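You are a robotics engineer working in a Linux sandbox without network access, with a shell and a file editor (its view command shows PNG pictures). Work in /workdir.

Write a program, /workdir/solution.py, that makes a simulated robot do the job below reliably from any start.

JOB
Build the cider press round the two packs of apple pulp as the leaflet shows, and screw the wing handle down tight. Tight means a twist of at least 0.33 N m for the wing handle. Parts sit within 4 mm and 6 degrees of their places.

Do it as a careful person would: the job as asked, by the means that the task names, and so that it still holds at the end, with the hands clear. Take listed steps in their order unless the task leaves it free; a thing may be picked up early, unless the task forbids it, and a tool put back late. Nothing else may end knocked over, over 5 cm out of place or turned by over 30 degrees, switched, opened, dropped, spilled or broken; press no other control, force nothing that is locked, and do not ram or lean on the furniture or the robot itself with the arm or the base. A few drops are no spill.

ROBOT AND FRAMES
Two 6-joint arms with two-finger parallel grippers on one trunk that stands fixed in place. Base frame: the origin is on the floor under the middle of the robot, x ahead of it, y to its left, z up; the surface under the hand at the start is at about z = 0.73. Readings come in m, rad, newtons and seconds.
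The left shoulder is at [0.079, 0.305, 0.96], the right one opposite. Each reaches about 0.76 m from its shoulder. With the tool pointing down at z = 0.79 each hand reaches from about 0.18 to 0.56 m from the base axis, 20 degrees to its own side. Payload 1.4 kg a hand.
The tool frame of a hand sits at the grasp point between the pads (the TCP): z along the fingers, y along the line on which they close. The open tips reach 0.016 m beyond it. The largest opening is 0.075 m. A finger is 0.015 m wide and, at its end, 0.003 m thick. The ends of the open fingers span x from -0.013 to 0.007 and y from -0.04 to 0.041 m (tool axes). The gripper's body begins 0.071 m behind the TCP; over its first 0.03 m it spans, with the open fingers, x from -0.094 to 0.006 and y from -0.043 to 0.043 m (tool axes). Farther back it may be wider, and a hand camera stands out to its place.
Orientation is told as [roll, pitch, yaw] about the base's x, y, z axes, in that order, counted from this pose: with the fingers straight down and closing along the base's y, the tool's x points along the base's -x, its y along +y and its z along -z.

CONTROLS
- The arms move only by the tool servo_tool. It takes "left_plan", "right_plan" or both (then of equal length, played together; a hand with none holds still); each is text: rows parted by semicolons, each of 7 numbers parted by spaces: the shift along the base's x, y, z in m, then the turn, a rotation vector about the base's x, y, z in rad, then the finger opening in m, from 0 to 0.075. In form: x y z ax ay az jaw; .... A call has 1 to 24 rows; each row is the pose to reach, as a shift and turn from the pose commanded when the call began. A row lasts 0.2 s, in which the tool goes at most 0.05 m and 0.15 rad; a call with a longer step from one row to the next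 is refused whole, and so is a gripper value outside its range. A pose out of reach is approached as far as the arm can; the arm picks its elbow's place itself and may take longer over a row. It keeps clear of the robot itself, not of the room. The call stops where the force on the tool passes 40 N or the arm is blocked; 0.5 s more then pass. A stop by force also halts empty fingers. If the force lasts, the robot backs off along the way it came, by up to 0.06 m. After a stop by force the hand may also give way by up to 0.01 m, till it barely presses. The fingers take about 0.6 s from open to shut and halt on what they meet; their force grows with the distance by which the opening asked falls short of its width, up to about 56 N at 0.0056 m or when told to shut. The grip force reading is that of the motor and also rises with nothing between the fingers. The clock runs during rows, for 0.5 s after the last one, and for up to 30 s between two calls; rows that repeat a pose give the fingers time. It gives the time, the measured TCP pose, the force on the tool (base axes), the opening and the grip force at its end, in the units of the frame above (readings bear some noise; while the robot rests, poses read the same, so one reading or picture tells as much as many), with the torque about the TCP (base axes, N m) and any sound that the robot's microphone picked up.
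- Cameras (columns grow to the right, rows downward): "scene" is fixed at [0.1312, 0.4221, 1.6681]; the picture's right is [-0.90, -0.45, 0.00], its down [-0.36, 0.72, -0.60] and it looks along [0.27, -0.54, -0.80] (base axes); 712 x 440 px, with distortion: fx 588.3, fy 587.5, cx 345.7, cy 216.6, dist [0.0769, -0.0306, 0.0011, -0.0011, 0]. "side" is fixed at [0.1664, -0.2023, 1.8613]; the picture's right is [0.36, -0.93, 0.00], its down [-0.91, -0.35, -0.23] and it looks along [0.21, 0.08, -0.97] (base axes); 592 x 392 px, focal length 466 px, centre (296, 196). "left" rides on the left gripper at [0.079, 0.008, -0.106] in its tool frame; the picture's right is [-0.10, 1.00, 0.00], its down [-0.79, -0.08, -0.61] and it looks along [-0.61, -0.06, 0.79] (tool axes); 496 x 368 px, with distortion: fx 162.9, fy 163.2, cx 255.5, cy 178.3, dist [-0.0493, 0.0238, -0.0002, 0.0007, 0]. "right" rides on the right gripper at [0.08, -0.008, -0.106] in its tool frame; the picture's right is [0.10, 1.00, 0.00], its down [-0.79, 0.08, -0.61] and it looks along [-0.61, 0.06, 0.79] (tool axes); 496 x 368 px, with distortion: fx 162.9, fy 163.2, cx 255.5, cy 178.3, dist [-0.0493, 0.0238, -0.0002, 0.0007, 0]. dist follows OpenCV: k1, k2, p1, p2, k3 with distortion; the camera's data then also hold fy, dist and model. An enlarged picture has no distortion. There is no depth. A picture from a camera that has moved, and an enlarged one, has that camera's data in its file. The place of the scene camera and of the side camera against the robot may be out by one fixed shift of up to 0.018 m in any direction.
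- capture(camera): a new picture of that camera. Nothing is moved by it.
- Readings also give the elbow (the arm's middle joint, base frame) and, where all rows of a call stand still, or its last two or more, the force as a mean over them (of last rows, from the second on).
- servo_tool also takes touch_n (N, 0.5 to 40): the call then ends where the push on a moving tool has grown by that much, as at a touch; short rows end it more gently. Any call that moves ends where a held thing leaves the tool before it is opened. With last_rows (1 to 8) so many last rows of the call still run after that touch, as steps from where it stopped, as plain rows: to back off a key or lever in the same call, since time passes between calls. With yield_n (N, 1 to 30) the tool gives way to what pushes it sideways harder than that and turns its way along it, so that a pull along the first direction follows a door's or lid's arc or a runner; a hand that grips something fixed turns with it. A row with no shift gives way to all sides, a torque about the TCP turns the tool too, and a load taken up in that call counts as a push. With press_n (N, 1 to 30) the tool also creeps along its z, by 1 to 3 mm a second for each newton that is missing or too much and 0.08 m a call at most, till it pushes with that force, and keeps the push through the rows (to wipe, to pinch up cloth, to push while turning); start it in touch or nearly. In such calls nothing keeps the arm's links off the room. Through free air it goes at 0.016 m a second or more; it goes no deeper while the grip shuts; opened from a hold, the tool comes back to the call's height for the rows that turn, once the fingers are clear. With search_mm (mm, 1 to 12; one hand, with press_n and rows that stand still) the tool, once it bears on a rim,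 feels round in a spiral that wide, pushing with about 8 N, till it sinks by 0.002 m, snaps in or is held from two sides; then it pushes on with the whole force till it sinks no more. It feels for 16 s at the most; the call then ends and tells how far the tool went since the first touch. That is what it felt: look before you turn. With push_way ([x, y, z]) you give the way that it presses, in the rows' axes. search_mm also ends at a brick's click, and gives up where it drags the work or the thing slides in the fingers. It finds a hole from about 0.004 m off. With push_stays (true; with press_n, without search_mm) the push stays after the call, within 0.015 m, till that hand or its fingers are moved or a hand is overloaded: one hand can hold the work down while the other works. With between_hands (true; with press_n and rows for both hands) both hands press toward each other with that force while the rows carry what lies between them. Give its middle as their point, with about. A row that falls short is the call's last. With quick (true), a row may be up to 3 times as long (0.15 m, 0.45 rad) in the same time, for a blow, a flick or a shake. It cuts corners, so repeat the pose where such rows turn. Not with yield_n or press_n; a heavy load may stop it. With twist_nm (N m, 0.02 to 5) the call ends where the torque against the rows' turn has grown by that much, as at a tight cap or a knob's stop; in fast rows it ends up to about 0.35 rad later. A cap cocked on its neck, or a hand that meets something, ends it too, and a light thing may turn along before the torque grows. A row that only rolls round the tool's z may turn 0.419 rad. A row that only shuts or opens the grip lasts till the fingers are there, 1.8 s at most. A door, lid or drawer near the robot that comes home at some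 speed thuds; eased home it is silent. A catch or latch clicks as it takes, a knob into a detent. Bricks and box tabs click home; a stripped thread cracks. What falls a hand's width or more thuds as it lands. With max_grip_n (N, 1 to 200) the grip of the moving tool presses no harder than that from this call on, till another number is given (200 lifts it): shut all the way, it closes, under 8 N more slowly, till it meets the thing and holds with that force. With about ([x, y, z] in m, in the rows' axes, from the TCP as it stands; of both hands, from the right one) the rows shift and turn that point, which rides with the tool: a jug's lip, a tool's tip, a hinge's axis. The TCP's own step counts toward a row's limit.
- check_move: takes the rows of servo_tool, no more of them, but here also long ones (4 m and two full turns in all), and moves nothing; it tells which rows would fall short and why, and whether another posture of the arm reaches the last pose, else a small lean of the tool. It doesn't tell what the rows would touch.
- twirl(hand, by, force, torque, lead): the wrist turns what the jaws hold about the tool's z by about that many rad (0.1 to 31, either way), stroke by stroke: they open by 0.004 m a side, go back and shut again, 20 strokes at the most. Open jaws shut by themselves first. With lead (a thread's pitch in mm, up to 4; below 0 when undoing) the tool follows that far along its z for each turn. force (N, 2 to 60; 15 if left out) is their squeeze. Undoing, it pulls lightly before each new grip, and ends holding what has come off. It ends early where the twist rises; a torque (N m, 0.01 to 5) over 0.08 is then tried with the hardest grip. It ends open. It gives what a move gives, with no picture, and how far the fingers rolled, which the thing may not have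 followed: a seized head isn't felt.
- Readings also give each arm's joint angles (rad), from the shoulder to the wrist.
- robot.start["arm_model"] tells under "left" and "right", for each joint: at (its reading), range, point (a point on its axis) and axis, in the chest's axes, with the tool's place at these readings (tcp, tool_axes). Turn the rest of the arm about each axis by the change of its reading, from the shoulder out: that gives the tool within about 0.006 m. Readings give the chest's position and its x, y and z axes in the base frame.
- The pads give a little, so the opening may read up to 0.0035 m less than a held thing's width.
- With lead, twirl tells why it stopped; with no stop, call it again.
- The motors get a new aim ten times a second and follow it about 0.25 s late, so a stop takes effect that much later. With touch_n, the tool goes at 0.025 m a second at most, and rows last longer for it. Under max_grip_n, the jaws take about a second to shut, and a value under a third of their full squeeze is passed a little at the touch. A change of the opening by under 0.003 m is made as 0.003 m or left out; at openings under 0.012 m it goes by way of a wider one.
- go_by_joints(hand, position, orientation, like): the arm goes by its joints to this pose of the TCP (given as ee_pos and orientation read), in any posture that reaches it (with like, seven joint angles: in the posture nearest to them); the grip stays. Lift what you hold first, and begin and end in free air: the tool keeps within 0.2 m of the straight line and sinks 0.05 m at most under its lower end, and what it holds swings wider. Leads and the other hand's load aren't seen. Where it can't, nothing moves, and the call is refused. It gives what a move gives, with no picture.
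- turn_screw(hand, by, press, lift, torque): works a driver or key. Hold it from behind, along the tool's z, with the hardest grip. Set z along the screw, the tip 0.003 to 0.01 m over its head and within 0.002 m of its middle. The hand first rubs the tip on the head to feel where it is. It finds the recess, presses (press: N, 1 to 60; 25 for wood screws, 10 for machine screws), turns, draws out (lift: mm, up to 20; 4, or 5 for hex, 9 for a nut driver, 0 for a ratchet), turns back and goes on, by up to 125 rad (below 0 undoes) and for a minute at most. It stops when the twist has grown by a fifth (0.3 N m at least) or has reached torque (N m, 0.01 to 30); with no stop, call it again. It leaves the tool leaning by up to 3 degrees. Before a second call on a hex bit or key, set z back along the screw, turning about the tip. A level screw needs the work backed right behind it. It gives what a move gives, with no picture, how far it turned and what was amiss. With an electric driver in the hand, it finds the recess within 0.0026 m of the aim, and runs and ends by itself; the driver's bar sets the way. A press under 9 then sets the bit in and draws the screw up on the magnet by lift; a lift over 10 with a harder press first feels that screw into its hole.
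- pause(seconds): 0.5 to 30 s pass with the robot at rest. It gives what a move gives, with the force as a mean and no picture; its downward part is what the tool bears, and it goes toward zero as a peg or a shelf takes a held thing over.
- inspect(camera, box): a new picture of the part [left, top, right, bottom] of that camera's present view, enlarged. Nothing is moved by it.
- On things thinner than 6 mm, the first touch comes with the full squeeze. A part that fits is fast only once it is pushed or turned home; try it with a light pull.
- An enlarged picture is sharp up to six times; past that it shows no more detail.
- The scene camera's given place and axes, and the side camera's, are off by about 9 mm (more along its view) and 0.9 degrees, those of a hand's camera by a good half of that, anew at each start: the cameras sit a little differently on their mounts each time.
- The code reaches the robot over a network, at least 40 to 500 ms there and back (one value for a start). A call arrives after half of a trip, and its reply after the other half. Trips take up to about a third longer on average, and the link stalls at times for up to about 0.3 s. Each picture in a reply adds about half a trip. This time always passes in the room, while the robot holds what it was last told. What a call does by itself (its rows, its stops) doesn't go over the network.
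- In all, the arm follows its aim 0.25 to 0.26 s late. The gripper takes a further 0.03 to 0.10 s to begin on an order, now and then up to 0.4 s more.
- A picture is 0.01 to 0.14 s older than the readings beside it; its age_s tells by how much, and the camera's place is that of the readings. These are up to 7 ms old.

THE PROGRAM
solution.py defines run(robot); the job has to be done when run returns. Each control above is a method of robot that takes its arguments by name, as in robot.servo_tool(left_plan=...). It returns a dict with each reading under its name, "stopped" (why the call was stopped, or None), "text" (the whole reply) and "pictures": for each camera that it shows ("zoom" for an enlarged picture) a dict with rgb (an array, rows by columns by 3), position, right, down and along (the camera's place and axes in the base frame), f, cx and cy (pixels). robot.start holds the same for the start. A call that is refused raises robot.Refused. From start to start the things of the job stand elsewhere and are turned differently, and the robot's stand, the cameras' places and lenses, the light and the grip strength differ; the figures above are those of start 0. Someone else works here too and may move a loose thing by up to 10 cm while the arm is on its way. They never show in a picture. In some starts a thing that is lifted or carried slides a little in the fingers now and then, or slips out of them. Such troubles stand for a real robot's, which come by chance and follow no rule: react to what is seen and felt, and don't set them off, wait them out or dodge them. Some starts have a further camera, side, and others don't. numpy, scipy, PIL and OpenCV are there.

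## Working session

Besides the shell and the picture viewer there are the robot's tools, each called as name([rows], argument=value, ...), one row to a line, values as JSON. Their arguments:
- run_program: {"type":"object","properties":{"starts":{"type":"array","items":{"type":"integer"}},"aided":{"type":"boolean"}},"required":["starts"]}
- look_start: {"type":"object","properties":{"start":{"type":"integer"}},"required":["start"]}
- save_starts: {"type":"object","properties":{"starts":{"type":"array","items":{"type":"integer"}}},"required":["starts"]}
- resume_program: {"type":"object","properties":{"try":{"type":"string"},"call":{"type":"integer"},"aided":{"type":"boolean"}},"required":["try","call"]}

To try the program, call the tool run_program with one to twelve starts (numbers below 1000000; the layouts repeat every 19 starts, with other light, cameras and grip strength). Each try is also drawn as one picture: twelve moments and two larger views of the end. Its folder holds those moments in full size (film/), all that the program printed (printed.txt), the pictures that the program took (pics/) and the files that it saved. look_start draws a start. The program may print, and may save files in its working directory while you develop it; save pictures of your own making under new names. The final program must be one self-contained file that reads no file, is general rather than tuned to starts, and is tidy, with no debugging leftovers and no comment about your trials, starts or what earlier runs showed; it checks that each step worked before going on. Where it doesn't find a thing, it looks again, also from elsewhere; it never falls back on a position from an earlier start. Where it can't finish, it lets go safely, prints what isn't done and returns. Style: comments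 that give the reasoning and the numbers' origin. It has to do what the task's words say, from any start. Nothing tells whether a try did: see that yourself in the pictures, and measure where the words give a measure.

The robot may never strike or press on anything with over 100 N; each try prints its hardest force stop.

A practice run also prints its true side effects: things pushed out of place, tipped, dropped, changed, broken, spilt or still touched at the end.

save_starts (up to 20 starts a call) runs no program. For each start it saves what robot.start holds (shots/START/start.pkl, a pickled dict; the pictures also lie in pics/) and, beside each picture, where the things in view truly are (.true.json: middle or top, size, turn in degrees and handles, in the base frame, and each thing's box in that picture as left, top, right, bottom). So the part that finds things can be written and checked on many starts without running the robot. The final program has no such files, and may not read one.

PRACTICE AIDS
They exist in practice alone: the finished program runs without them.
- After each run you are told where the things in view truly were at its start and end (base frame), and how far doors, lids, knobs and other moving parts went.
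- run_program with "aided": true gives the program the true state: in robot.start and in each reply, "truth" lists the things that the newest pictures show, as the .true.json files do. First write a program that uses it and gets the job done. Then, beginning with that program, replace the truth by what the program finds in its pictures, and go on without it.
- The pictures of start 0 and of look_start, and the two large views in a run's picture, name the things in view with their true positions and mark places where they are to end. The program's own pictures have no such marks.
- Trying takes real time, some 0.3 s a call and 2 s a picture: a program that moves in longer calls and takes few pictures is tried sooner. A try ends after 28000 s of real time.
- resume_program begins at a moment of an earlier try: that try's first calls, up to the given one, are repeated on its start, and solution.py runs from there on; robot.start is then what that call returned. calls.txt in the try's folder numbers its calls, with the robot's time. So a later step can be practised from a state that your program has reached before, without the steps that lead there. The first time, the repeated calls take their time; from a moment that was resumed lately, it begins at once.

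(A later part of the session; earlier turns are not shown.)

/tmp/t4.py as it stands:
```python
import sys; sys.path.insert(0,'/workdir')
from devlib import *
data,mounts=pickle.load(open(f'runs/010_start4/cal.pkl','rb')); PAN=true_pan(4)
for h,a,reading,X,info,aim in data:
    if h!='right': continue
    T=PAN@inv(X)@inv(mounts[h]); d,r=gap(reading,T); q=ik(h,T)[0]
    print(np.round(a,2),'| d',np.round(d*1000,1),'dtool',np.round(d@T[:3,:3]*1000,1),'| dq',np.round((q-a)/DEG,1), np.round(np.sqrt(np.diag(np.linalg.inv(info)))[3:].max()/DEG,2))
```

```bash
cd /workdir && cat src/i_cell.py src/n_wing.py
```

```text
# ------------------------------------------------------------- the workplace
class Thing(Frame):
    def __init__(self, belief, kind, parent, local, spread):
        super().__init__(belief, parent, local, spread)
        self.kind, self.fitted = kind, False

    @property
    def shape(self):
        return self.kind.shape

    @property
    def name(self):
        return self.kind.name

    @property
    def middle(self):
        return apply(self.T, self.shape.middle)


class Cell:
    """The robot, its cameras and the things before it, as far as they are known."""

    def __init__(self, robot):
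        self.robot, self.belief, self.kinds = robot, Belief(), part_kinds()
        self.arms = {hand: Arm(robot, self.belief, hand) for hand in SIDE}
        self.cameras = {name: Camera(self.belief, name, picture, self.arms.get(name))
                        for name, picture in robot.start["pictures"].items()}
        self.things, self.pan = [], None
        # The table, and the plate and post of the robot's own stand.
        self.fixtures = [(box_shape(0.17, 1.2, -1.2, 1.2, 0.6, TABLE_Z, step=0.5), np.eye(4)),
                         (box_shape(-0.2, 0.168, -0.428, 0.428, 0.8, 0.883, step=0.02), np.eye(4)),
                         (box_shape(-0.17, -0.07, -0.05, 0.05, 0.875, 1.7, step=0.03), np.eye(4))]

    def add(self, kind, parent, local, spread):
        self.things.append(Thing(self.belief, self.kinds[kind], parent, local, spread))
        return self.things[-1]

    def forget(self, thing):
        self.things.remove(thing)
        self.belief.retire(thing)

    def other(self, arm):
        return next(a for a in self.arms.values() if a is not arm)

    def boards(self):
        return [t for t in self.things if t.name in ("board", "rack", "full rack")]

    def front(self):
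        """The table begins at about this x: 50 to 70 mm before the boards."""
        return min((apply(t.T, t.shape.corners)[:, 0].min() for t in self.boards()), default=0.24) - 0.06

    def screens(self, camera, but=None):
        """All that may hide something from a camera or in a shot, in its frame."""
        bodies = [(t.shape, t.T) for t in self.things if t is not but and not isinstance(t.parent, Arm)]
        bodies += camera.robot_then if isinstance(camera, Shot) else self.robot_before(camera)
        to_camera = inv(camera.T)
        return [(shape, to_camera @ T) for shape, T, *owner in bodies + self.fixtures[1:3] if owner != [but]]

    def robot_before(self, camera):
        """The arms and what they hold, but for the camera's own housing."""
        bodies = [(arm.held.shape, arm.held.T, arm.held) for arm in self.arms.values() if arm.held]
        for arm in self.arms.values():
            bodies += [body for body in arm.bodies() if not (arm is camera.parent and body[0] is STALK)]
        return bodies

    def hidden(self, camera, pts):
        """Which of the points the arms hide from a camera, or hid in a shot."""
        rays = pts - camera.T[:3, 3]
        ranges = np.linalg.norm(rays, axis=1)
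        bodies = camera.robot_then if isinstance(camera, Shot) else self.robot_before(camera)
        depths = [shape.depth(apply(inv(T), camera.T[:3, 3]), rays / ranges[:, None] @ T[:3, :3]) for shape, T, *_ in bodies]
        return np.min(depths, 0) < ranges

    def shoot(self, camera, pts=None):
        """Take a picture, enlarged round the points if there are any; None if they are out of view."""
        if pts is None:
            reply = self.robot.capture(camera=camera.name)
        elif box := camera.box_round(pts):
            reply = self.robot.inspect(camera=camera.name, box=box)
        else:
            return None
        return Shot(camera, next(iter(reply["pictures"].values())), self.robot_before(camera))

    def try_fit(self, shot, thing):
        """Fit a thing to a shot; None if too little of it would be in view."""
        X, screens = inv(shot.T) @ thing.T, self.screens(shot, thing)
        outline = Outline(shot.view, thing.shape, X, screens)
        if outline.share.sum() < 3:
            return None
        prior = self.belief.spread(thing, shot) + np.diag(spread6(0.3, 0.1) ** 2)
        fit = match(shot.view, outline, X, prior, thing.kind.rough)
        if np.abs(apply(fit.pose, thing.shape.corners) - apply(X, thing.shape.corners)).max() > 0.006:
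            # So far from where it was expected, other edges of it are in view.
            outline = Outline(shot.view, thing.shape, fit.pose, screens)
            if outline.share.sum() >= 3:
                fit = Fit(shot.view, outline, X, prior, thing.kind.rough, twist_of(inv(X) @ fit.pose), [3, 2, 1])
        fit.good = fit.quality > (0.5 if thing.name == "pan" else 0.4) and fit.surprise < 40
        return fit

    def track(self, shot, thing):
        """Fit a thing to a shot, and take the result in if it is good."""
        fit = self.try_fit(shot, thing)
        if fit and fit.good:
            self.belief.fuse(thing, shot, fit.pose, fit.info, fit.pull)
        return fit

    def reconcile(self, thing, shots):
        """Track a thing in all the shots, beginning with the one whose fit the others bear out best; returns the fits."""
        def fits(order):
            return [fit for shot in order if (fit := self.track(shot, thing))]

        def merit(order):
            with self.belief.trial():
                return sum(fit.merit for fit in fits(order))

        return fits(max((shots[k:] + shots[:k] for k in range(len(shots))), key=merit, default=[]))

    @contextlib.contextmanager
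    def all_views(self, pts, marks):
        """Shots of the points from every camera, each with the `marks` tracked in it."""
        shots = [shot for camera in self.cameras.values() if (shot := self.shoot(camera, pts))]
        for shot, mark in itertools.product(shots, marks):
            self.track(shot, mark)
        yield shots
        for shot in shots:
            self.belief.retire(shot)

    def choose_turn(self, thing, shots, turns):
        """Turn a thing about its z by the one of `turns` (degrees) in which it suits the shots best."""
        def merit(T):
            thing.local = T
            return sum(fit.merit for shot in shots if (fit := self.try_fit(shot, thing)))

        thing.local = max([thing.local @ pose(rz(a * DEG)) for a in turns], key=merit)

    def look(self, camera, things, pts=None):
        """Take a picture round `pts` (or round the things) and track the things in turn."""
        shot = self.shoot(camera, np.vstack([apply(t.T, t.shape.points) for t in things]) if pts is None else pts)
        if shot is None:
            return {}
        fits = {thing: self.track(shot, thing) for thing in things}
        self.belief.retire(shot)
        return {thing: fit for thing, fit in fits.items() if fit}

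    def measure(self, thing, base, point, enough):
        """Look from the cameras that tell most, till `point` of a thing is known against `base` to `enough` (m).

        Returns the fits of the thing.
        """
        near = apply(base.T, base.shape.points) if isinstance(base, Thing) else np.zeros((0, 3))
        near = near[np.linalg.norm(near - apply(thing.T, point), axis=1) < 0.07]
        pts = np.vstack([apply(thing.T, thing.shape.points), near])
        things = [t for t in (base, thing) if isinstance(t, Thing)]
        cameras, fits = list(self.cameras.values()), []

        def doubt(cov):
            H = adjoint(pose(None, -point)) @ self.belief.relation(thing, base)
            spread = H @ cov @ H.T
            return math.sqrt(np.trace(spread[:3, :3]) + 0.025 ** 2 * np.trace(spread[3:, 3:]))

        def promise(camera):
            box, cov = camera.box_round(pts), self.belief.cov
            for t in things if box else ():
                X = inv(camera.T) @ t.T
                outline = Outline(camera.lens.enlarged(box), t.shape, X, self.screens(camera, t), 150)
                if outline.share.sum() >= 3:
                    H, info = self.belief.relation(t, camera), outline.promise(X, t.kind.rough)
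                    PH = cov @ H.T
                    cov = cov - PH @ np.linalg.solve(np.eye(6) + info @ H @ PH, info) @ PH.T
            return doubt(cov)

        while cameras and len(fits) < 3:
            now, outlook = doubt(self.belief.cov), [promise(camera) for camera in cameras]
            # A fit to the wrong edges may pass as good, but hardly twice, and never as very good.
            sure = sum(1 + (fit.quality > 0.55) for fit in fits if fit.good) >= 2
            if sure and (now < enough or min(outlook) > 0.88 * now):
                break
            fit = self.look(cameras.pop(int(np.argmin(outlook))), things, pts).get(thing)
            fits += [fit] if fit else []
        return fits

    def find_fingers(self, arm):
        """A hand's camera sits some millimetres off its given place: measure that on the fingers."""
        camera, jaws = self.cameras[arm.hand], finger_shape([1, -1], arm.opening)
        shot = self.shoot(camera, apply(arm.T, jaws.edges[jaws.edges[:, 14] < 2, :3]))
        self.belief.retire(shot)
        X = inv(camera.T) @ arm.T
        prior = self.belief.spread(arm, camera) + np.diag(spread6(0.3, 0.1) ** 2)
        fit = match(shot.view, Outline(shot.view, jaws, X), X, prior, 0.0004)
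        if fit.quality > 0.45:
            self.belief.fuse(arm, camera, fit.pose, fit.info, fit.pull)
        return fit.quality > 0.45

    def obstacles(self, arm=None, skip=()):
        """What `arm` must keep clear of; with no arm, all that stays where it is."""
        bodies = [(t.shape, t.T) for t in self.things if t not in skip and not isinstance(t.parent, Arm)]
        if arm:
            other = self.other(arm)
            bodies += other.bodies() + ([(other.held.shape, other.held.T)] if other.held else [])
        return bodies + self.fixtures


# ----------------------------------------------------------- the wing handle
class Handle:
    """Screws the wing handle down, once its thread has taken.

    No arm can stand upright over the spindle to spin it. So the shut fingers push a wing round
    like a crank till it bears on the collar, and then push it near its end with a known force.
    """

    TIP = np.array([-0.005, 0, 0.001])    # the place on the shut fingers that bears on a wing's upper edge
    RADII = np.array([0.036, 0.030])    # of its round, along the fingers' width and across; between hub and wing tip
    DRAG, LIMIT = 2.7, 6.0    # N on a wing: what the free thread takes, and what shows that the handle bears
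    # 15 N at 0.04 m make 0.6 N m. With 3 N lost in the joints and the touch 4 mm farther in it is still 0.43, for 0.33 asked.
    LEVER, FORCE = 0.04, 15

    def __init__(self, worker, wing):
        self.worker, self.cell, self.wing = worker, worker.cell, wing
        self.under = [t for t in self.cell.things if t.name in ("block", "collar")]

    def gap(self):
        return self.wing.T[2, 3] - max(apply(t.T, t.shape.corners)[:, 2].max() for t in self.under)

    def locate(self):
        """Measure the handle's height and turn, which the fingers may not have left as they felt it."""
        cell, wing = self.cell, self.wing
        pts = patch(wing.T[:3, 3] - 0.04 * UP, 0.05, 0.05, 0.075)
        for _ in range(3):
            with cell.all_views(pts, [cell.pan, *self.under]) as shots:
                local = pose(rz(yaw_of(wing.local)), wing.local[2, 3] * UP)
                wing.reset(cell.pan, local, spread6([0.5, 0.5, 1.5], [0.7, 0.7, 10]))
                cell.choose_turn(wing, shots, range(0, 180, 30))
                fits = cell.reconcile(wing, shots)
            if support(fits) > 0.4:
                return
            arm = cell.arms["left" if wing.T[1, 3] > 0 else "right"]
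            vantage(cell, arm, pts, self.worker.scout.before[arm])
        raise Trouble("the wing handle is not to be seen on the spindle")

    def round_of(self, way, tilt, angles, z):
        """Tool poses with TIP at `angles` round the spindle; the fingers lean by `tilt` toward the azimuth `way`."""
        R, angles = rz(way) @ ry(-tilt) @ TOOL_DOWN, np.asarray(angles)
        radii = np.hypot(self.RADII[0] * np.cos(angles - way), self.RADII[1] * np.sin(angles - way))
        tips = np.c_[radii * np.cos(angles), radii * np.sin(angles), np.broadcast_to(z, len(angles))]
        return shifted(pose(R, [*self.cell.pan.T[:2, 3], 0] - R @ self.TIP), tips)

    def choose_round(self, z):
        """The arm, azimuth and lean for cranking. The fingers are a wedge that stands evenly at a lean of 16 degrees."""
        cell, choices = self.cell, []
        for arm, aside, tilt in itertools.product(cell.arms.values(), (0, -20, 20), range(16, 50, 4)):
            out = self.wing.T[:3, 3] - arm.foot[:3, 3]
            way = math.atan2(out[1], out[0]) + aside * DEG
            tools = self.round_of(way, tilt * DEG, np.arange(8) * math.pi / 4, z)
            q, reserve = arm.solve(np.vstack([tools, shifted(tools, 0.03 * UP)]))
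            if reserve.min() > 0.1 and arm.room(q, 0, cell.obstacles(skip=[self.wing]), 0.005).min() > 0.002:
                choices.append((tilt + 0.1 * abs(aside) + 150 * max(0, 0.35 - reserve.min()), arm, way, tilt * DEG, q))
        if not choices:
            raise Trouble("no arm reaches round the spindle")
        return min(choices, key=lambda choice: choice[0])[1:]

    def crank(self, most):
        """Push a wing round by up to `most` rad; returns whether it has come to a stop."""
        cell, wing, axis = self.cell, self.wing, self.cell.pan.T[:3, 3]
        level, left = wing.T[2, 3] + WING_H - 0.004, self.gap() / PITCH * 2 * math.pi
        arm, way, tilt, postures = self.choose_round(level)
        self.worker.make_room(arm, postures, apply(wing.T, wing.shape.corners))
        self.worker.set_fingers(arm, 0)
        # The fingers go in 55 degrees behind a wing, and touch it at about 22.
        start = angle = yaw_of(wing.T) + 112 * DEG
        entry, touch = self.round_of(way, tilt, [start + 33 * DEG, start], level)
        travel(cell, arm, shifted(entry, 0.03 * UP))
        arm.settle(entry, 0.002)
        arm.line(touch, 0.008)
        arm.trim, force = np.zeros(6), self.DRAG
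        while start - angle < most and force < self.LIMIT:
            # Short steps where the collar may be near, as a stopped wing builds up 1 N for each 10 degrees.
            near_end = start - angle > left - 3
            angles = angle - np.arange(1, 3 if near_end else 7) * 12.5 * DEG
            tools = self.round_of(way, tilt, angles, level - PITCH * (start - angles) / (2 * math.pi))
            # The push is put into the aims, and some of it downward, or the fingers would ride up and over.
            pushes = [force * (rz(a) @ [0, -1, -0.4]) for a in angles]
            arm.move([arm.aim_for(T, push, self.TIP) for T, push in zip(tools, pushes)], 0.012)
            tip, wanted = apply(arm.T, self.TIP) - axis, apply(tools[-1], self.TIP) - axis
            lag = wrap(math.atan2(tip[1], tip[0]) - angles[-1])
            # The arm gives 5 to 10 mm a newton; half of that is made up at a time, so that it doesn't hunt.
            angle, force = angles[-1] + lag, max(1.0, force + 60 * lag * norm(wanted[:2]))
            if tip[2] > wanted[2] + 0.008 or abs(norm(tip[:2]) - norm(wanted[:2])) > 0.012:
                force = 0.0
                break
        arm.line(self.round_of(way, tilt, [angle + 15 * DEG], apply(arm.T, self.TIP)[2])[0], 0.008)
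        arm.line(shifted(arm.T, 0.04 * UP))
        wing.local = screwed(wing.local, np.zeros(3), [start - angle])[0]
        return force >= self.LIMIT

    def choose_push(self):
        """The arm and the tool's pose for pushing a wing, the place on the fingers that bears on it, and that wing's frame.

        The frame has x along the wing, so that the push goes along -y. The narrower the touch, the surer is
        its lever, and the nearer to the fingertips, the less it tends to ride up.
        """
        cell, choices = self.cell, []
        pts = np.vstack([finger.edges[finger.edges[:, 2] > -0.01, :3] for finger in FINGERS.values()])
        for arm, half, tilt, roll in itertools.product(cell.arms.values(), (90, 270), range(8, 60, 8), range(-90, 91, 15)):
            frame = pose(rz(yaw_of(self.wing.T) + half * DEG), self.wing.T[:3, 3])
            out = frame[:3, 3] - arm.foot[:3, 3]
            R = rz(math.atan2(out[1], out[0])) @ ry(-tilt * DEG) @ rz(roll * DEG) @ TOOL_DOWN
            # The fingertips go 13 mm below the top of the wing, which is 11 mm thick and has rounded edges.
            along, ahead, above = ((pts - 0.016 * UP) @ R.T @ frame[:3, :3]).T
            lead = (above < 0.011) & (ahead < ahead[above < 0.011].min() + 0.002)
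            point = pts[lead].mean(0)
            tool = pose(R, apply(frame, [self.LEVER, 0.0055, WING_H - 0.013 + above[lead].mean()]) - R @ point)
            q, reserve = arm.solve(shifted(tool, np.array([[0, 0.015, 0.03], [0, 0.015, 0], [0, -0.015, 0]]) @ frame[:3, :3].T))
            if (reserve.min() > 0.1 and arm.room(q, 0, cell.obstacles(skip=[self.wing]), 0.005).min() > 0.002
                    and arm.room(q[:2], 0, [(self.wing.shape, self.wing.T)], 0.005).min() > 0.003):
                cost = 100 * np.ptp(along[lead]) + 50 * abs(above[lead].mean() - 0.003) + 8 * max(0, 0.45 - reserve.min())
                choices.append((cost, arm, tool, point, frame))
        if not choices:
            raise Trouble("no arm can push the wing handle")
        return min(choices, key=lambda choice: choice[0])[1:]

    def tighten(self):
        """Push a wing ever harder, following it as it yields; returns whether it has stood the full force."""
        cell, wing = self.cell, self.wing
        arm, tool, point, frame = self.choose_push()
        before = shifted(tool, 0.015 * frame[:3, 1])
        self.worker.make_room(arm, arm.solve(shifted(before, [0 * UP, 0.03 * UP]))[0], apply(wing.T, wing.shape.corners))
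        self.worker.set_fingers(arm, 0)
        travel(cell, arm, shifted(before, 0.03 * UP))
        arm.settle(before, 0.002)
        arm.line(tool, 0.008)
        arm.trim, steer, tight, angle = np.zeros(6), np.zeros(3), False, 0.0
        touch = apply(inv(frame) @ tool, point)
        for force in range(2, self.FORCE + 4):
            now = frame @ pose(rz(-angle))
            # Pressing down as well keeps the fingers on the wing, and the pan on its feet.
            push = now[:3, :3] @ (force * np.array([0, -1, -0.3]) + steer)
            arm.move([arm.aim_for(shifted(tool, apply(now, touch) - apply(frame, touch)), push, point)], 0.012)
            astray, behind, above = apply(inv(now) @ arm.T, point) - touch
            # A seated handle yields a degree for each newton; 8 mm is twelve.
            if max(abs(astray), -behind, above) > 0.008:
                break
            angle -= behind / self.LEVER
            steer -= 120 * np.array([astray, 0, above])
            if tight := force >= self.FORCE and arm.force @ now[:3, 1] > self.FORCE - 4:
                break
        arm.move([arm.aim_for(arm.T)], 0.012)
        arm.line(shifted(arm.T, 0.008 * now[:3, 1]), 0.008)
        arm.line(shifted(arm.T, 0.04 * UP))
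        wing.local = screwed(wing.local, np.zeros(3), [angle])[0]
        return tight

    def screw_down(self):
        stopped = tight = False
        for _ in range(14):
            self.locate()
            if stopped and self.gap() < 0.0015:
                if tight:
                    return
                stopped = tight = self.tighten()
            else:
                stopped, tight = self.crank(min(self.gap() / PITCH + 0.6, 2.2) * 2 * math.pi), False
        raise Trouble("the wing handle won't come tight")
```

```bash
cd /workdir && cat src/e_parts.py exp/dev.py
```

```text
# --------------------------------------------------------------------- parts
# All sizes are in metres and come from fitting these outlines to close pictures
# of the parts. Each part's frame has z up as it is fitted in the press, with its
# origin in the bottom face; round parts, packs and plates have it on their axis.
TABLE_Z, BOARD = 0.73, 0.008
SLOT_R, SLOT_TOP, PAN_FLOOR, SPINDLE_TOP, RAIL_H = 0.0616, 0.047, 0.030, 0.2155, 0.0223
STAVE = np.array([0.011, 0.042, 0.115])
PACK_R, PACK_FLAT, PACK_H = 0.0482, 0.0082, 0.094
HOOP_LIP, HOOP_H, PLATE_H, BLOCK_H, COLLAR_H, WING_H = 0.015, 0.0173, 0.037, 0.024, 0.014, 0.030
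PITCH = 0.003    # of the spindle's thread, which is right-handed
GROOVES = (np.arange(4) - 1.5) * 0.055 + 0.0325
RACK_PLACES = [(x, y, BOARD) for x in GROOVES for y in (-0.045, 0.045)]


def pan_shape():
    """The spindle is the z axis, the spout points along -x and the rib runs along y."""
    s = Shape(0.003)
    s.arc(0.1006, 0.0447, 1, -1, 0.001)
    s.cylinder(0.107, 0.0275, 0.0447, 0.001, hollow=slab(PAN_FLOOR, 1, 0.1006))
    s.cylinder(0.0059, PAN_FLOOR, SPINDLE_TOP - 0.004, edges="v")
    s.cylinder(0.0042, SPINDLE_TOP - 0.004, SPINDLE_TOP, edges="t")
    for k in range(8):
        a = (k + 0.5) * math.pi / 4
        slot = s.walls(oblong(0.0563, 0.067, -0.0211, 0.0211, a), PAN_FLOOR, SLOT_TOP + 1e-5, 0.0006, -1, "t")
        s.prism(oblong(0.0526, 0.072, -0.0246, 0.0246, a), PAN_FLOOR, SLOT_TOP, 0.0006, "t", slot)
    for a in (0, math.pi):
        s.prism(oblong(-0.0044, 0.0044, 0.007, 0.052, a), PAN_FLOOR, 0.0405, 0.0008, "t")
    gutter = s.walls(oblong(-0.14, -0.1, -0.012, 0.012), 0.026, 0.04, 0.0008, -1, "")
    s.prism(oblong(-0.1317, -0.1, -0.0157, 0.0157), 0.022, 0.038, 0.0008, "tbv", gutter)
    for k in range(4):
        a = (k + 0.5) * math.pi / 2
        s.cylinder(0.0135, 0, 0.029, 0, "b", centre=(0.0993 * math.cos(a), 0.0993 * math.sin(a)))
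    return s.done()


def box_shape(x0, x1, y0, y1, z0, z1, bevel=0.0, step=0.002):
    s = Shape(step)
    s.prism(oblong(x0, x1, y0, y1), z0, z1, bevel)
    return s.done()


def stave_shape():
    """Both ends are chamfered all round."""
    s, (thick, wide, tall) = Shape(), STAVE * [0.5, 0.5, 1]
    rings = ((0.0016, 0), (0, 0.0032), (0, tall - 0.0032), (0.0016, tall))
    s.loft([np.c_[oblong(cut - thick, thick - cut, cut - wide, wide - cut), [z] * 4] for cut, z in rings], crease=0.3)
    return s.done()


def pack_shape():
    s = Shape(0.003)
    rings = ((0.0025, 0), (0, 0.008), (0, PACK_H - 0.008), (0.0025, PACK_H))
    s.loft([bow(PACK_R - inset, PACK_FLAT + inset, z, 10) for inset, z in rings])
    return s.done()


def hoop_shape():
    """A skirt that goes round the staves, a lip that rests on them, and two tabs."""
    s = Shape(0.003)
    s.arc(0.0762, 0, -1)
    s.arc(0.0736, HOOP_H, 1)
    s.cylinder(0.0759, 0, HOOP_H, 0.002, "v", s.bore(0.0548, HOOP_LIP, HOOP_H, 0.0003))
    for a in (0, math.pi):
        s.prism(oblong(-0.0157, 0.0157, 0.0632, 0.0675, a), HOOP_H, 0.0412, 0.0012)
    return s.done()


def plate_shape():
    s = Shape()
    s.loft([bow(0.0515, 0.0078, z, 12) for z in (0, 0.0132)], 0.0003)
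    s.prism(oblong(0.0212, 0.0368, -0.0298, 0.0298), 0.0132, PLATE_H, 0.001)
    return s.done()


def block_shape():
    s = Shape()
    s.prism(oblong(-0.046, 0.046, -0.018, 0.018), 0, BLOCK_H, 0.0003, hollow=s.bore(0.0069, 0, BLOCK_H))
    return s.done()


def collar_shape():
    s = Shape()
    s.cylinder(0.019, 0, COLLAR_H, 0.0007, hollow=s.bore(0.0066, 0, COLLAR_H, 0.0007))
    return s.done()


def wing_shape():
    s = Shape()
    s.cylinder(0.015, 0, WING_H, 0.0007, hollow=s.bore(0.0061, 0, WING_H, 0.0005))
    for a in (0, math.pi):
        s.prism(oblong(-0.0055, 0.0055, 0.012, 0.0485, a), 0.013, WING_H, 0.0025)
    return s.done()


def board_shape(grooves=(), staves=()):
    """A board, with grooves across x, and with staves that stand in them."""
    s = Shape(0.004)
    s.prism(oblong(-0.15, 0.15, -0.115, 0.115), 0, BOARD, 0.0005)
    for x, side in itertools.product(grooves, (-0.0109, 0.0109)):
        s.prism(oblong(x + side - 0.0046, x + side + 0.0046, -0.0795, 0.0795), BOARD, BOARD + RAIL_H, 0.0005, "tv")
    for x, y, z in staves:
        s.prism(oblong(-0.0055, 0.0055, -0.021, 0.021) + [x, y], z, z + STAVE[2], 0.0015, "tv")
    return s.done()


def leaflet_shape():
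    """An A3 card that leans back along x by 31 degrees, with its prop behind it."""
    s = Shape(0.012)
    s.loft([[[0.15, y, 0], [0, y, 0], [0.153, y, 0.2546]] for y in (-0.21, 0.21)])
    s.edges[s.edges[:, 0] > 0.601 * s.edges[:, 2] + 0.001, 14] = 2
    return s.done()


def finger_shape(sides, opening=0.0):
    """The fingers on the given sides (+1, -1) of the tool's y axis."""
    s = Shape()
    # In mm: z, then x of the back and of the front, then the thickness.
    layers = [(-57, -90, 10, 22), (-45, -86, 9.4, 17.8), (-35, -60, 8.7, 14.3), (-24, -37.8, 7.9, 10.3),
              (-12, -27.7, 7, 6.7), (9, -12.1, 5.5, 4.2), (16, -6, 5, 3.2)]
    for side in sides:
        rings = [np.c_[oblong(back, front, *sorted(side * (np.array([0.5, thick]) + 500 * opening))), [z] * 4] / 1000
                 for z, back, front, thick in layers]
        for pair in zip(rings, rings[1:]):
            s.loft(pair)
    # No edge shows where two layers meet, and near its root the finger is only roughly of this shape.
    x, z, level = s.edges[:, 0], s.edges[:, 2], np.abs(s.edges[:, 5]) < 0.01
    s.edges[(level & (z < 0.015)) | (z < -0.045) | ((z < -0.024) & (x < 0)), 14] = 2
    return s.done()


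def palm_shape():
    """The gripper's body and motor, in the tool's frame."""
    s = Shape(0.006)
    s.prism(oblong(-0.092, 0.008, -0.044, 0.044), -0.084, -0.057)
    s.cylinder(0.030, -0.2, -0.084, centre=(-TOOL_OFF, 0))
    return s.done()


def stalk_shape():
    """The hand's camera on its stalk, in the tool's frame."""
    s = Shape(0.006)
    s.prism(oblong(-0.02, 0.066, -0.016, 0.016), -0.125, -0.1)
    s.prism(oblong(0.064, 0.101, -0.024, 0.024), -0.131, -0.092)
    return s.done()


FINGERS, PALM, STALK = {side: finger_shape([side]) for side in (1, -1)}, palm_shape(), stalk_shape()
# Boxes round the upper arm, the forearm and the wrist, each with the joint whose frame it rides in.
LIMBS = [(1, box_shape(-0.035, 0.035, -0.045, 0.045, 0.04, UPPER + 0.04, step=0.015)),
         (2, box_shape(-0.04, FORE + 0.035, -0.04, 0.04, 0.015, FORE_UP + 0.035, step=0.015)),
         (3, box_shape(-0.04, 0.08, -0.036, 0.036, -WRIST - 0.035, 0.035, step=0.012))]

SHOULDER = Shape(0.01)
SHOULDER.cylinder(0.058, -0.085, 0.04, centre=(0.01, 0))
SHOULDER.done()
# The palm, the camera and the limbs are known less well than the fingers, and count as that much larger.
MARGINS = {PALM: 0.002, STALK: 0.003, **{shape: 0.006 for _, shape in LIMBS}}


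def hand_bodies(tool, opening):
    """Shapes and poses of the two fingers, the palm and the camera."""
    across = tool[..., :3, 1] * np.asarray(opening)[..., None] / 2
    return [(FINGERS[side], shifted(tool, side * across)) for side in FINGERS] + [(PALM, tool), (STALK, tool)]


def pinches(points, axis, width, cost=0.0, step=7.5):
    """Grips at `points` that close along `axis`, which is level or upright, coming from every direction round it."""
    grips = []
    for point in np.array(points, float).reshape(-1, 3) / 1000:
        for angle in np.arange(-180, 180, step) * DEG:
            along = rot(np.multiply(axis, angle)) @ ([1, 0, 0] if axis[2] else -UP)
            # The middle of a pad's flat end lies 6 mm beyond the TCP.
            grips.append((pose(np.c_[np.cross(axis, along), axis, along], point - 0.006 * along), width / 1000, cost))
    return grips


class Kind:
    """A sort of part: its shape, the turns that leave it looking the same, and the ways to hold it.

    `rough` is how closely its outline follows the model, and `flips` tells if it is the same upside down.
    """

    def __init__(self, name, shape, symmetry=1, grips=(), rough=0.0003, flips=False):
        self.name, self.shape, self.rough = name, shape, rough
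        self.turns = self.alike = np.array([pose(rz(2 * math.pi * k / symmetry)) for k in range(symmetry)])
        if flips:
            self.alike = np.vstack([self.turns, self.turns @ turned(np.eye(4), [math.pi, 0, 0], shape.middle * UP)])
        if grips:
            tools, widths, costs = map(np.array, zip(*grips))
            gaps = [clearance(body, poses, shape, np.eye(4), 0.003) for body, poses in hand_bodies(tools, widths + 0.006)]
            free = np.min(gaps, 0) > 0.0015
            self.tools, self.widths, self.costs = tools[free], widths[free], costs[free]

    def mistrust(self, tool):
        """Make a grip that has failed, and those within 20 degrees of it, dearer."""
        self.costs[(self.tools[:, :3, :3] * tool[:3, :3]).sum((1, 2)) > 1 + 2 * math.cos(20 * DEG)] += 0.3


def part_kinds():
    """Points are in mm in the part's frame; a grip costs more the less firmly it holds."""
    x, y = np.eye(3)[:2]
    stave, pack, hoop, plate, block, collar, wing = ([] for _ in range(7))
    for z, cost in ((111, 1.0), (106, 0.4), (98, 0.1), (85, 0.1), (65, 0.2), (48, 0.3)):
        stave += pinches([0, 0, z], y, 42, cost + 0.3) + pinches([0, 0, z], x, 11, cost)
        stave += pinches([[0, -12, z], [0, 12, z]], x, 11, cost + 0.3, 15)
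    hoop += pinches([0, 65.4, 32], y, 5.3) + pinches([0, 65.4, 32], -y, 5.3)
    for sign in (1, -1):
        for off, width, cost in ((0, 40, 0), (10, 39.7, 0.1), (17, 38.5, 0.4), (23, 37, 1.0)):
            for side in {off, -off}:
                pack += pinches([[8.2 + width / 2, side, z] for z in (84, 74, 55)], sign * x, width, cost)
        for a in np.arange(-60, 61, 20) * DEG:
            hoop += pinches(rz(a) @ [66, 0, 13], sign * rz(a) @ x, 21, 0.8, 15)
        for off, cost in ((0, 0), (11, 0.2), (21, 0.5)):
            plate += pinches([[29, side, 28] for side in {off, -off}], sign * x, 15.6, cost)
        plate += pinches([29, 0, 28], sign * y, 59.6, 0.2)
    for off, cost in ((0, 0), (14, 0.2), (28, 0.6)):
        block += pinches([[side, 0, 15] for side in {off, -off}], y, 36, cost)
    for z, cost in ((10, 0), (12, 0.2), (14, 0.6)):
        collar += pinches([0, 0, z], y, 38, cost)
    for a in range(-40, 41, 10):
        wing += pinches([0, 0, 16], rz(a * DEG) @ x, 30, abs(a) / 50) + pinches([0, 0, 22], rz(a * DEG) @ x, 30, 0.2 + abs(a) / 50)
    wing += pinches([[0, 30, 22], [0, -30, 22]], x, 11, 0.5)
    # The rest are for parts that have fallen over. What lies flat leaves room only for the very fingertips.
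    stave += pinches([[side, 0, z] for side in (-9, -6, 6, 9) for z in (95, 70)], y, 42, 1.2, 15)
    for sign in (1, -1):
        block += pinches([[side, up, 12] for side in (-24, 24) for up in (-8, 8)], sign * UP, 24, 1.2, 15)
        collar += pinches([[0, 17, 7], [0, -17, 7]], sign * UP, 14, 1.2, 15)
        wing += pinches([[up, side, 21.5] for side in (-32, 32) for up in (-3, 3)], sign * UP, 17, 1.2)
        # On its round side a pack leaves room under its edge only, so the tips take it aslant to the flat side.
        for slant, side in itertools.product((22, 30), (1, -1)):
            across = rz(side * slant * DEG) @ x
            middle = [39.5, side * 27.6, 0] - 15.65 / across[0] * across + 10 * side * np.cross(UP, across)
            pack += pinches([middle + z * UP for z in (60, 74)], sign * across, 31.3 / across[0] + 1, slant / 15)
    return {kind.name: kind for kind in (
        Kind("pan", pan_shape()), Kind("leaflet", leaflet_shape(), rough=0.002),
        Kind("board", board_shape(), rough=0.0006), Kind("rack", board_shape(GROOVES), rough=0.0006),
        Kind("full rack", board_shape(GROOVES, RACK_PLACES), rough=0.0008),
        Kind("stave", stave_shape(), 2, stave, flips=True), Kind("pack", pack_shape(), 1, pack, 0.0015, flips=True),
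        Kind("hoop", hoop_shape(), 2, hoop), Kind("plate", plate_shape(), 1, plate),
        Kind("block", block_shape(), 2, block, flips=True), Kind("collar", collar_shape(), 24, collar, flips=True),
        Kind("wing", wing_shape(), 2, wing))}


import pickle, os, time, sys, traceback, io
np.set_printoptions(precision=4,suppress=True,linewidth=200)
_LOG=open('log.txt','w')
def log(*a):
    print('%3d'%REC.n,*a,file=_LOG,flush=True)
def mm(v): return np.round(np.asarray(v)*1000,1)
def dg(v): return np.round(np.asarray(v)/DEG,2)
class Rec:
    def __init__(s,robot):
        s.r=robot; s.start=robot.start; s.Refused=robot.Refused; s.n=0; s.f=open('rec.pkl','wb'); s.dump('start',{},robot.start); s.last=robot.start; s.truth=robot.start.get('truth')
    def dump(s,name,k,r):
        r=dict(r); r['pictures']={c:{**p,'rgb':cv2.imencode('.png',p['rgb'])[1]} for c,p in r.get('pictures',{}).items()}
        pickle.dump((name,k,r),s.f); s.f.flush()
    def __getattr__(s,name):
        def f(**k):
            r=getattr(s.r,name)(**k); s.n+=1; s.dump(name,k,r); s.truth=r.get('truth',s.truth)
            extra=[l for l in r['text'].split('\n') if l and not l.startswith(('left_','right_','time_s','chest','picture','left joints allow','right joints allow'))]
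            if name not in('capture','inspect','check_move'):
                s.last=r
                if r['stopped'] or extra: log('   >>',name,r['stopped'],extra)
            return r
        return f
# ---- checkpoints: the whole object graph, with code objects and shapes by name
exec(open('/workdir/exp/ckpt.py').read())
# ---- overlays
_OV={}
def _flush():
    os.makedirs('ov',exist_ok=True)
    for n,im in list(_OV.items()):
        cv2.imwrite('ov/%04d.jpg'%n,im,[1,85])
    _OV.clear()
_shoot=Cell.shoot
def shoot(self,camera,pts=None):
    _flush(); s=_shoot(self,camera,pts)
    if s: s.n=REC.n; _canvas(s)
    return s
def _canvas(s):
    if s.n not in _OV:
        im=cv2.imread('ov/%04d.jpg'%s.n) if os.path.exists('ov/%04d.jpg'%s.n) else None
        if im is None:
            im=cv2.resize(s.view.rgb[:,:,::-1],None,fx=744/s.view.width,fy=744/s.view.width,interpolation=cv2.INTER_CUBIC); cv2.putText(im,'%d %s'%(s.n,s.name),(3,18),0,0.6,(0,255,255),2)
        _OV[s.n]=im
    return _OV[s.n]
Cell.shoot=shoot
_fit=Fit.__init__
def _fit_init(self,view,outline,X0,*a):
    _fit(self,view,outline,X0,*a); self.X0=X0; self.px=outline.place(self.pose)[0]
Fit.__init__=_fit_init
_track=Cell.track
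def track(self,shot,thing,*a,**k):
    fit=_track(self,shot,thing,*a,**k)
    if fit:
        t=twist_of(inv(fit.X0)@fit.pose); log('  see',shot.n,shot.name,thing.name,'q%.2f n%.0f s%.0f'%(fit.quality,fit.stretches,fit.surprise),mm(t[:3]),dg(t[3:]),'' if fit.good else 'BAD')
        im=_canvas(shot)
        for p in (fit.px+.5)*744/shot.view.width-.5: cv2.circle(im,(int(p[0]*16),int(p[1]*16)),10,(0,255,0) if fit.good else (255,0,255),-1,cv2.LINE_AA,4)
    return fit
Cell.track=track
NAMES={'oak stave':'stave','pack of apple pulp':'pack','half round plate':'plate','basket hoop':'hoop','bridge block':'block','thrust collar':'collar'}
def true_things(s):
    import json,glob
    d={}
    for f in glob.glob(f'/workdir/shots/{s%19}/pics/*.true.json'):
        for t in json.load(open(f))['things']: d[(t['name'],tuple(t['centre']))]=t
    return list(d.values())
def run(robot):
    global REC
    REC=Rec(robot); s=int(os.getcwd().split('start')[-1].split('_')[0])
    try: main(REC,s)
    except Exception:
        log(traceback.format_exc()); print(traceback.format_exc()[-600:])
    _flush()
```

```bash
cd /workdir && cat exp/t4.py; ls runs | tail -20; W=200 ./lg 032_start4 "." | sed -n 1,90p
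```

```text
def push(w,way,arm,R):
    c=w.cell; pack=way.pack
    poses,pivot=way.tipping if way.square else way.squaring
    tools,tip=way.tools(R,poses)
    w.make_room(arm,arm.solve(tools)[0],apply(pack.T,pack.shape.corners)); w.set_fingers(arm,0)
    before=shifted(tools[0],-0.012*way.heading)
    travel(c,arm,shifted(before,0.03*UP)); arm.settle(before,0.002)
    spots=apply(tools,tip[None])[:,0]
    for k in range(len(tools)):
        along=unit(spots[min(k+1,len(spots)-1)]-spots[max(k-1,0)])
        f=way.PRESS*unit(pivot-spots[k])+way.DRAG*along*(k>0)*(np.cos(k*6*DEG) if way.square else 1)
        arm.move([arm.aim_for(tools[k],f,tip)],0.006)
        log('push',k,'tip err',mm((apply(arm.T,tip)-spots[k])@way.edge[:3,:3]),'F',np.round(arm.force@way.edge[:3,:3],1))
        if k%3==0 and way.square: c.shoot(c.cameras['side'],patch(pivot-0.008*UP,0.1,0.1,0.1))
    arm.move([arm.aim_for(arm.T)],0.006)
    arm.line(shifted(arm.T,0.03*UP if way.square else -0.015*poses[-1][:3,2]*np.sign(poses[0][:3,2]@way.heading)),0.008)
    pack.local=poses[-1]; pack.loosen(spread6(3,3)); w.withdraw(arm)
    ok=w.shows(pack,c.pan,pack.shape.middle,0.001,wider=True); d,t=gap(poses[-1],pack.T); log('push result',ok,mm(d),dg(t))
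def main(robot,s):
    w,steps=begin(robot); c=w.cell
    if robot.start['time_s']==0: checkpoint(w,steps)
    pack=[t for t in c.things if t.name=='pack' and t.T[2,0]>0.9][0]
    for _ in range(4):
        if pack.T[2,0]<0.9: break
        cost,way,arm,R=min(rightings(c,pack),key=lambda o:o[0]); log('push plan',cost,arm.hand,'skew',dg(way.skew),'run',mm(way.run),way.square,np.round(R[:,2],2),np.round(R[:,0],2))
        push(w,way,arm,R)
027_start20
027_start21
027_start24
027_start25
027_start27
027_start28
027_start29
027_start30
027_start31
027_start32
028_start20
029_start4
030_start4
031_start4
032_start0
032_start15
032_start17
032_start18
032_start4
032_start7
 12   see 9 scene pan q0.74 n190 s9 [ 2.   6.  20.7] [-0.19 -0.85  7.2 ] 
 12   see 10 right pan q0.64 n191 s11 [-2.6 24.  -7.3] [-0.66  0.67  1.62] 
 12   see 11 left pan q0.70 n188 s6 [  9.7 -11.2   5.7] [-1.03 -1.43  1.63] 
 12   see 12 side pan q0.75 n190 s3 [ 5.2 -1.  16.5] [ 0.09 -0.56  0.47] 
 13   see 13 scene leaflet q0.70 n30 s6 [ 7.2  3.8 10. ] [-0.01  0.47  1.78] 
 14   see 14 side leaflet q0.76 n30 s7 [-4.7 -3.1 11.1] [ 0.01  0.07 -0.15] 
 17   see 17 left pan q0.75 n186 s1 [ 5.2 -0.5  1.5] [ 0.14 -0.31  0.02] 
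 19   see 19 left pan q0.72 n186 s1 [-1.2 -1.8  0.1] [-0.09  0.12 -0.15] 
 21   see 21 left pan q0.70 n191 s0 [-0.2  0.8 -0.3] [0.08 0.1  0.11] 
 25   see 25 left pan q0.73 n190 s1 [-1.   0.3 -2.3] [0.2  0.06 0.03] 
 29   see 29 left pan q0.77 n74 s1 [ 0.2  2.3 -0.4] [0.18 0.05 0.18] 
 32   see 32 left pan q0.63 n187 s1 [ 0.   0.6 -2.3] [0.26 0.02 0.07] 
 37   see 37 right pan q0.74 n186 s4 [ 0.3 10.  -1.8] [ 1.1   0.01 -0.03] 
 40   see 40 right pan q0.66 n189 s1 [-5.3  2.7 -2.6] [-0.09  0.62  0.3 ] 
 42   see 42 right pan q0.61 n190 s4 [ 5.5 -3.8  0.6] [-0.38 -0.41 -0.22] 
 47   see 47 right pan q0.67 n191 s3 [ 3.9 -0.3  1.7] [ 0.08 -0.29 -0.14] 
 50   see 50 right pan q0.67 n133 s1 [-1.2  2.4 -0.3] [0.17 0.14 0.13] 
 53   see 53 right pan q0.59 n188 s0 [-0.3  0.6 -0.1] [-0.03 -0.01  0.07] 
 55 CHECKPOINT
 55 PLAN pack 0 left w40 z84: [0.38 0.4 ] e89 o22 d0 c0.0 > [0.4  0.39] e89 o12 d1 c1.4 REST 15s
 60   see 60 left pack q0.62 n32 s0 [ 0.3 -0.5 -0. ] [-0.09 -0.06 -0.31] 
 62   see 62 left pack q0.67 n33 s0 [-0.2 -0.1 -0.2] [-0.04  0.04 -0.12] 
 68 taken gap 39.9 width 40.0 F [ 0.3 -0.6 -3.5] aim-read [ 0.8 -0.2  6.7] grip 51.5
 69   see 69 left pack q0.67 n34 s0 [-0.   0.3 -0.5] [ 0.07 -0.25 -0.38] 
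 70   see 70 scene pack q0.73 n21 s1 [0.  1.4 1. ] [ 0.2  -0.04 -0.04] 
 70 in hand [-0.5  0.4 -0.6] [ 0.31 -0.38  0.43] 
 70    off [-12.7  27.8  26.8] [ -0.29   0.11 -79.78] F [ 0.3 -0.6 -3.5] aim-read [ 0.8 -0.2  6.7] gap 39.9 t 144.0
 72   see 72 right rack q0.67 n32 s1 [ 1.1 -1.2 -0.8] [-0.14 -0.05 -0.05] 
 72   see 72 right pack q0.66 n30 s0 [-0.  -0.9 -0.1] [-0.23 -0.02  0.24] 
 73   see 73 left rack q0.76 n38 s1 [-0.4 -0.9  0.5] [-0.05  0.12 -0.11] 
 73   see 73 left pack q0.68 n34 s0 [ 0.   0.3 -0.2] [ 0.21 -0.01 -0.09] 
 73 in hand [-0.2  0.4 -0.3] [ 0.32 -0.38  0.34] 
 73    off [ 0.6 -0.3 23.6] [-0.04 -0.03 -0.31] F [ 2.   0.8 -2.3] aim-read [ 4.1 -0.4  7. ] gap 39.9 t 148.0
 78   see 78 right rack q0.69 n34 s0 [-0.1 -0.1 -0.1] [-0.02 -0.    0.01] 
 78   see 78 right pack q0.68 n30 s0 [-0.2  0.2  0.2] [0.25 0.04 0.13] 
 79   see 79 left rack q0.75 n33 s1 [-0.  -1.   0.2] [-0.05  0.09 -0.09] 
 79   see 79 left pack q0.67 n34 s0 [ 0.   0.2 -0.1] [ 0.02 -0.06 -0.05] 
 79 in hand [ 0.1  0.5 -0.3] [ 0.34 -0.63  0.32] 
 79    off [-0.1  0.6  6.6] [ 0.23 -0.1  -0.16] F [ 0.5  0.1 -1.6] aim-read [ 5.  -0.6  6.1] gap 39.9 t 154.1
 83 lower from off [-0.4  0.4  4.7] [ 0.15  0.22 -0.09] F [-1.  -0.2 -2.2] aim-read [4.3 0.2 5.5] gap 39.9 t 159.8
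 85 lower to 0 True off [ 1.6 -0.2  0.9] [ 0.07  0.   -0.14] F [ 0.3  0.4 -1.2] aim-read [ 2.6 -0.3  3.2] gap 39.9 t 162.3
 85 lower from off [ 1.6 -0.2  0.9] [ 0.07  0.   -0.14] F [ 0.3  0.4 -1.2] aim-read [ 2.6 -0.3  3.2] gap 39.9 t 162.3
 85 lower to 0 True off [ 1.6 -0.2  0.9] [ 0.07  0.   -0.14] F [ 0.3  0.4 -1.2] aim-read [ 2.6 -0.3  3.2] gap 39.9 t 162.3
 89   see 89 side pack q0.70 n30 s1 [-0.6  0.4 -0. ] [1.16 0.32 0.61] 
 90   see 90 scene pack q0.69 n34 s0 [0.1 0.  0.5] [ 0.02 -0.17 -0.24] 
 90 NOT SEATED, rests at [0.404 0.387 0.785] up [-0.    0.02  1.  ]
 90 PLAN pack 0 left w37 z84: [0.39 0.41] e38 o22 d0 c0.0 > [0.56 0.06] e37 o22 d1 c0.2 SEAT 1s
 96   see 96 left pack q0.76 n24 s1 [-0.4 -1.1  1.5] [-0.19  0.08  0.67] 
 98   see 98 left pack q0.80 n24 s0 [ 0.5 -0.3  0.4] [-0.18  0.01  0.17] 
 99   see 99 side pack q0.72 n32 s0 [-0.5  0.9  0.1] [ 0.13  0.1  -0.41] 
102 taken gap 37.4 width 37.0 F [ 1.2  1.2 -3.7] aim-read [ 3.7 -3.   9.7] grip 50.8
103   see 103 left pack q0.80 n19 s0 [ 0.1 -1.5 -0.4] [-0.67 -0.05  0.5 ] 
104   see 104 side pack q0.73 n30 s0 [-0.   0.2 -0.3] [0.89 0.07 0.01] 
104 in hand [-0.5 -0.1  1.8] [-0.35  0.22 -0.32] 
104    off [-112.6  368.     1.7] [ 0.97  0.63 24.39] F [ 1.2  1.2 -3.7] aim-read [ 3.7 -3.   9.7] gap 37.4 t 194.5
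107   see 107 left pan q0.68 n106 s2 [ 0.8  1.5 -0.4] [-0.02  0.09  0.1 ] 
107   see 107 left pack q0.78 n20 s0 [-0.  -0.4 -0.2] [-0.17 -0.07  0.22] 
108   see 108 scene pan q0.70 n136 s4 [-0.3 -0.5  1.2] [ 0.06 -0.02 -0.01] 
108   see 108 scene pack q0.71 n32 s2 [-0.7  0.9 -0. ] [ 0.05  0.12 -0.73] 
109   see 109 right pan q0.72 n120 s1 [-1.3 -0.9 -0.6] [-0.06  0.06  0.06] 
109   see 109 right pack q0.68 n36 s1 [-0.3 -0.3  0.1] [-0.43  0.02 -0.3 ] 
109 in hand [ 0.2 -0.3  1.4] [ 0.4  -0.28  0.08] 
109    off [ 8.5 -2.8 34.8] [-0.56 -0.34 -1.04] F [-0.2 -0.6 -1.5] aim-read [ 6.6 -4.3 14.7] gap 37.4 t 203.2
114   see 114 side pan q0.69 n109 s1 [-0.1 -0.3  0.5] [-0.03 -0.05 -0.01] 
114   see 114 side pack q0.77 n23 s0 [-0.2  1.   0.2] [0.45 0.2  0.01] 
115   see 115 left pan q0.68 n110 s1 [-0.3  0.1  0.3] [-0.02  0.13 -0.03] 
115   see 115 left pack q0.78 n19 s0 [ 0.2 -0.3  0. ] [-0.17 -0.07  0.06] 
116   see 116 right pan q0.72 n129 s0 [-0.1 -0.2  0.3] [-0.01 -0.01 -0.01] 
116   see 116 right pack q0.66 n31 s0 [-0.1 -0.2  0. ] [-0.29 -0.05 -0.17] 
116 in hand [ 0.4 -0.2  1. ] [ 0.54 -0.27  0.07] 
116    off [ 1.6 -1.2 25.8] [-0.17 -0.34 -0.11] F [-0.2 -0.4 -3. ] aim-read [ 4.8 -4.7 12.5] gap 37.4 t 209.4
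120 lower from off [ 0.9 -0.5 23.2] [-0.08 -0.09  0.08] F [-1.8  0.6 -2. ] aim-read [ 5.  -4.7 11.7] gap 37.4 t 215.5
122 lower to 10 True off [0.9 0.1 9.2] [-0.07 -0.01  0.13] F [ 0.  -0.3 -1.5] aim-read [ 4.9 -5.7 11.5] gap 37.4 t 218.6
122 lower from off [0.9 0.1 9.2] [-0.07 -0.01  0.13] F [ 0.  -0.3 -1.5] aim-read [ 4.9 -5.7 11.5] gap 37.4 t 218.6
123 lower to 0 True off [0.3 0.4 0.7] [0.03 0.2  0.13] F [-1.2 -0.3 -1.2] aim-read [ 6.  -4.7 13. ] gap 37.4 t 220.2
127   see 127 side pan q0.71 n120 s0 [-0.1 -0.1  0.4] [-0.01 -0.06 -0.01] 
127   see 127 side pack q0.76 n30 s0 [-1.   0.4  0.1] [-0.1   0.69 -0.03] 
128   see 128 left pan q0.71 n104 s3 [ 0.4 -0.   1.4] [-0.2  -0.05 -0.11] 
128   see 128 left pack q0.74 n18 s0 [0.2 0.3 0.1] [ 0.28 -0.19  0.12] 
129   see 129 right pan q0.70 n107 s0 [-0.1  0.   0.2] [ 0.02 -0.    0.02] 
129   see 129 right pack q0.62 n30 s1 [-0.  -0.2 -0.4] [-0.12 -0.26 -0.28] 
129 SEATED pack [-0.2  1.7 -0.7] [0.39 0.42 0.01] t 225.8
129 CHECKPOINT
129 PLAN righting left skew -29.29 run -0.6 False [-0.05 -0.25 -0.97]
134   see 134 left pack q0.77 n30 s1 [ 0.1  1.  -1. ] [-0.12 -0.01 -0.08] 
141   see 141 side pan q0.75 n74 s0 [-0.  -0.  -0.4] [-0.01 -0.02 -0.03] 
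141   see 141 side rack q0.72 n172 s2 [3.2 0.1 0.2] [ 0.02 -0.08  0.13] 
142   see 142 left pack q0.74 n32 s3 [ 0.3  2.1 -1. ] [-4.38 -0.15  0.9 ] 
143   see 143 scene pack q0.83 n23 s1 [-0.1 -0.1  0.9] [ 0.11 -0.07 -0.29] 
143 NOT SEATED, rests at [0.311 0.265 0.749] up [ 1.   -0.01 -0.01]
```

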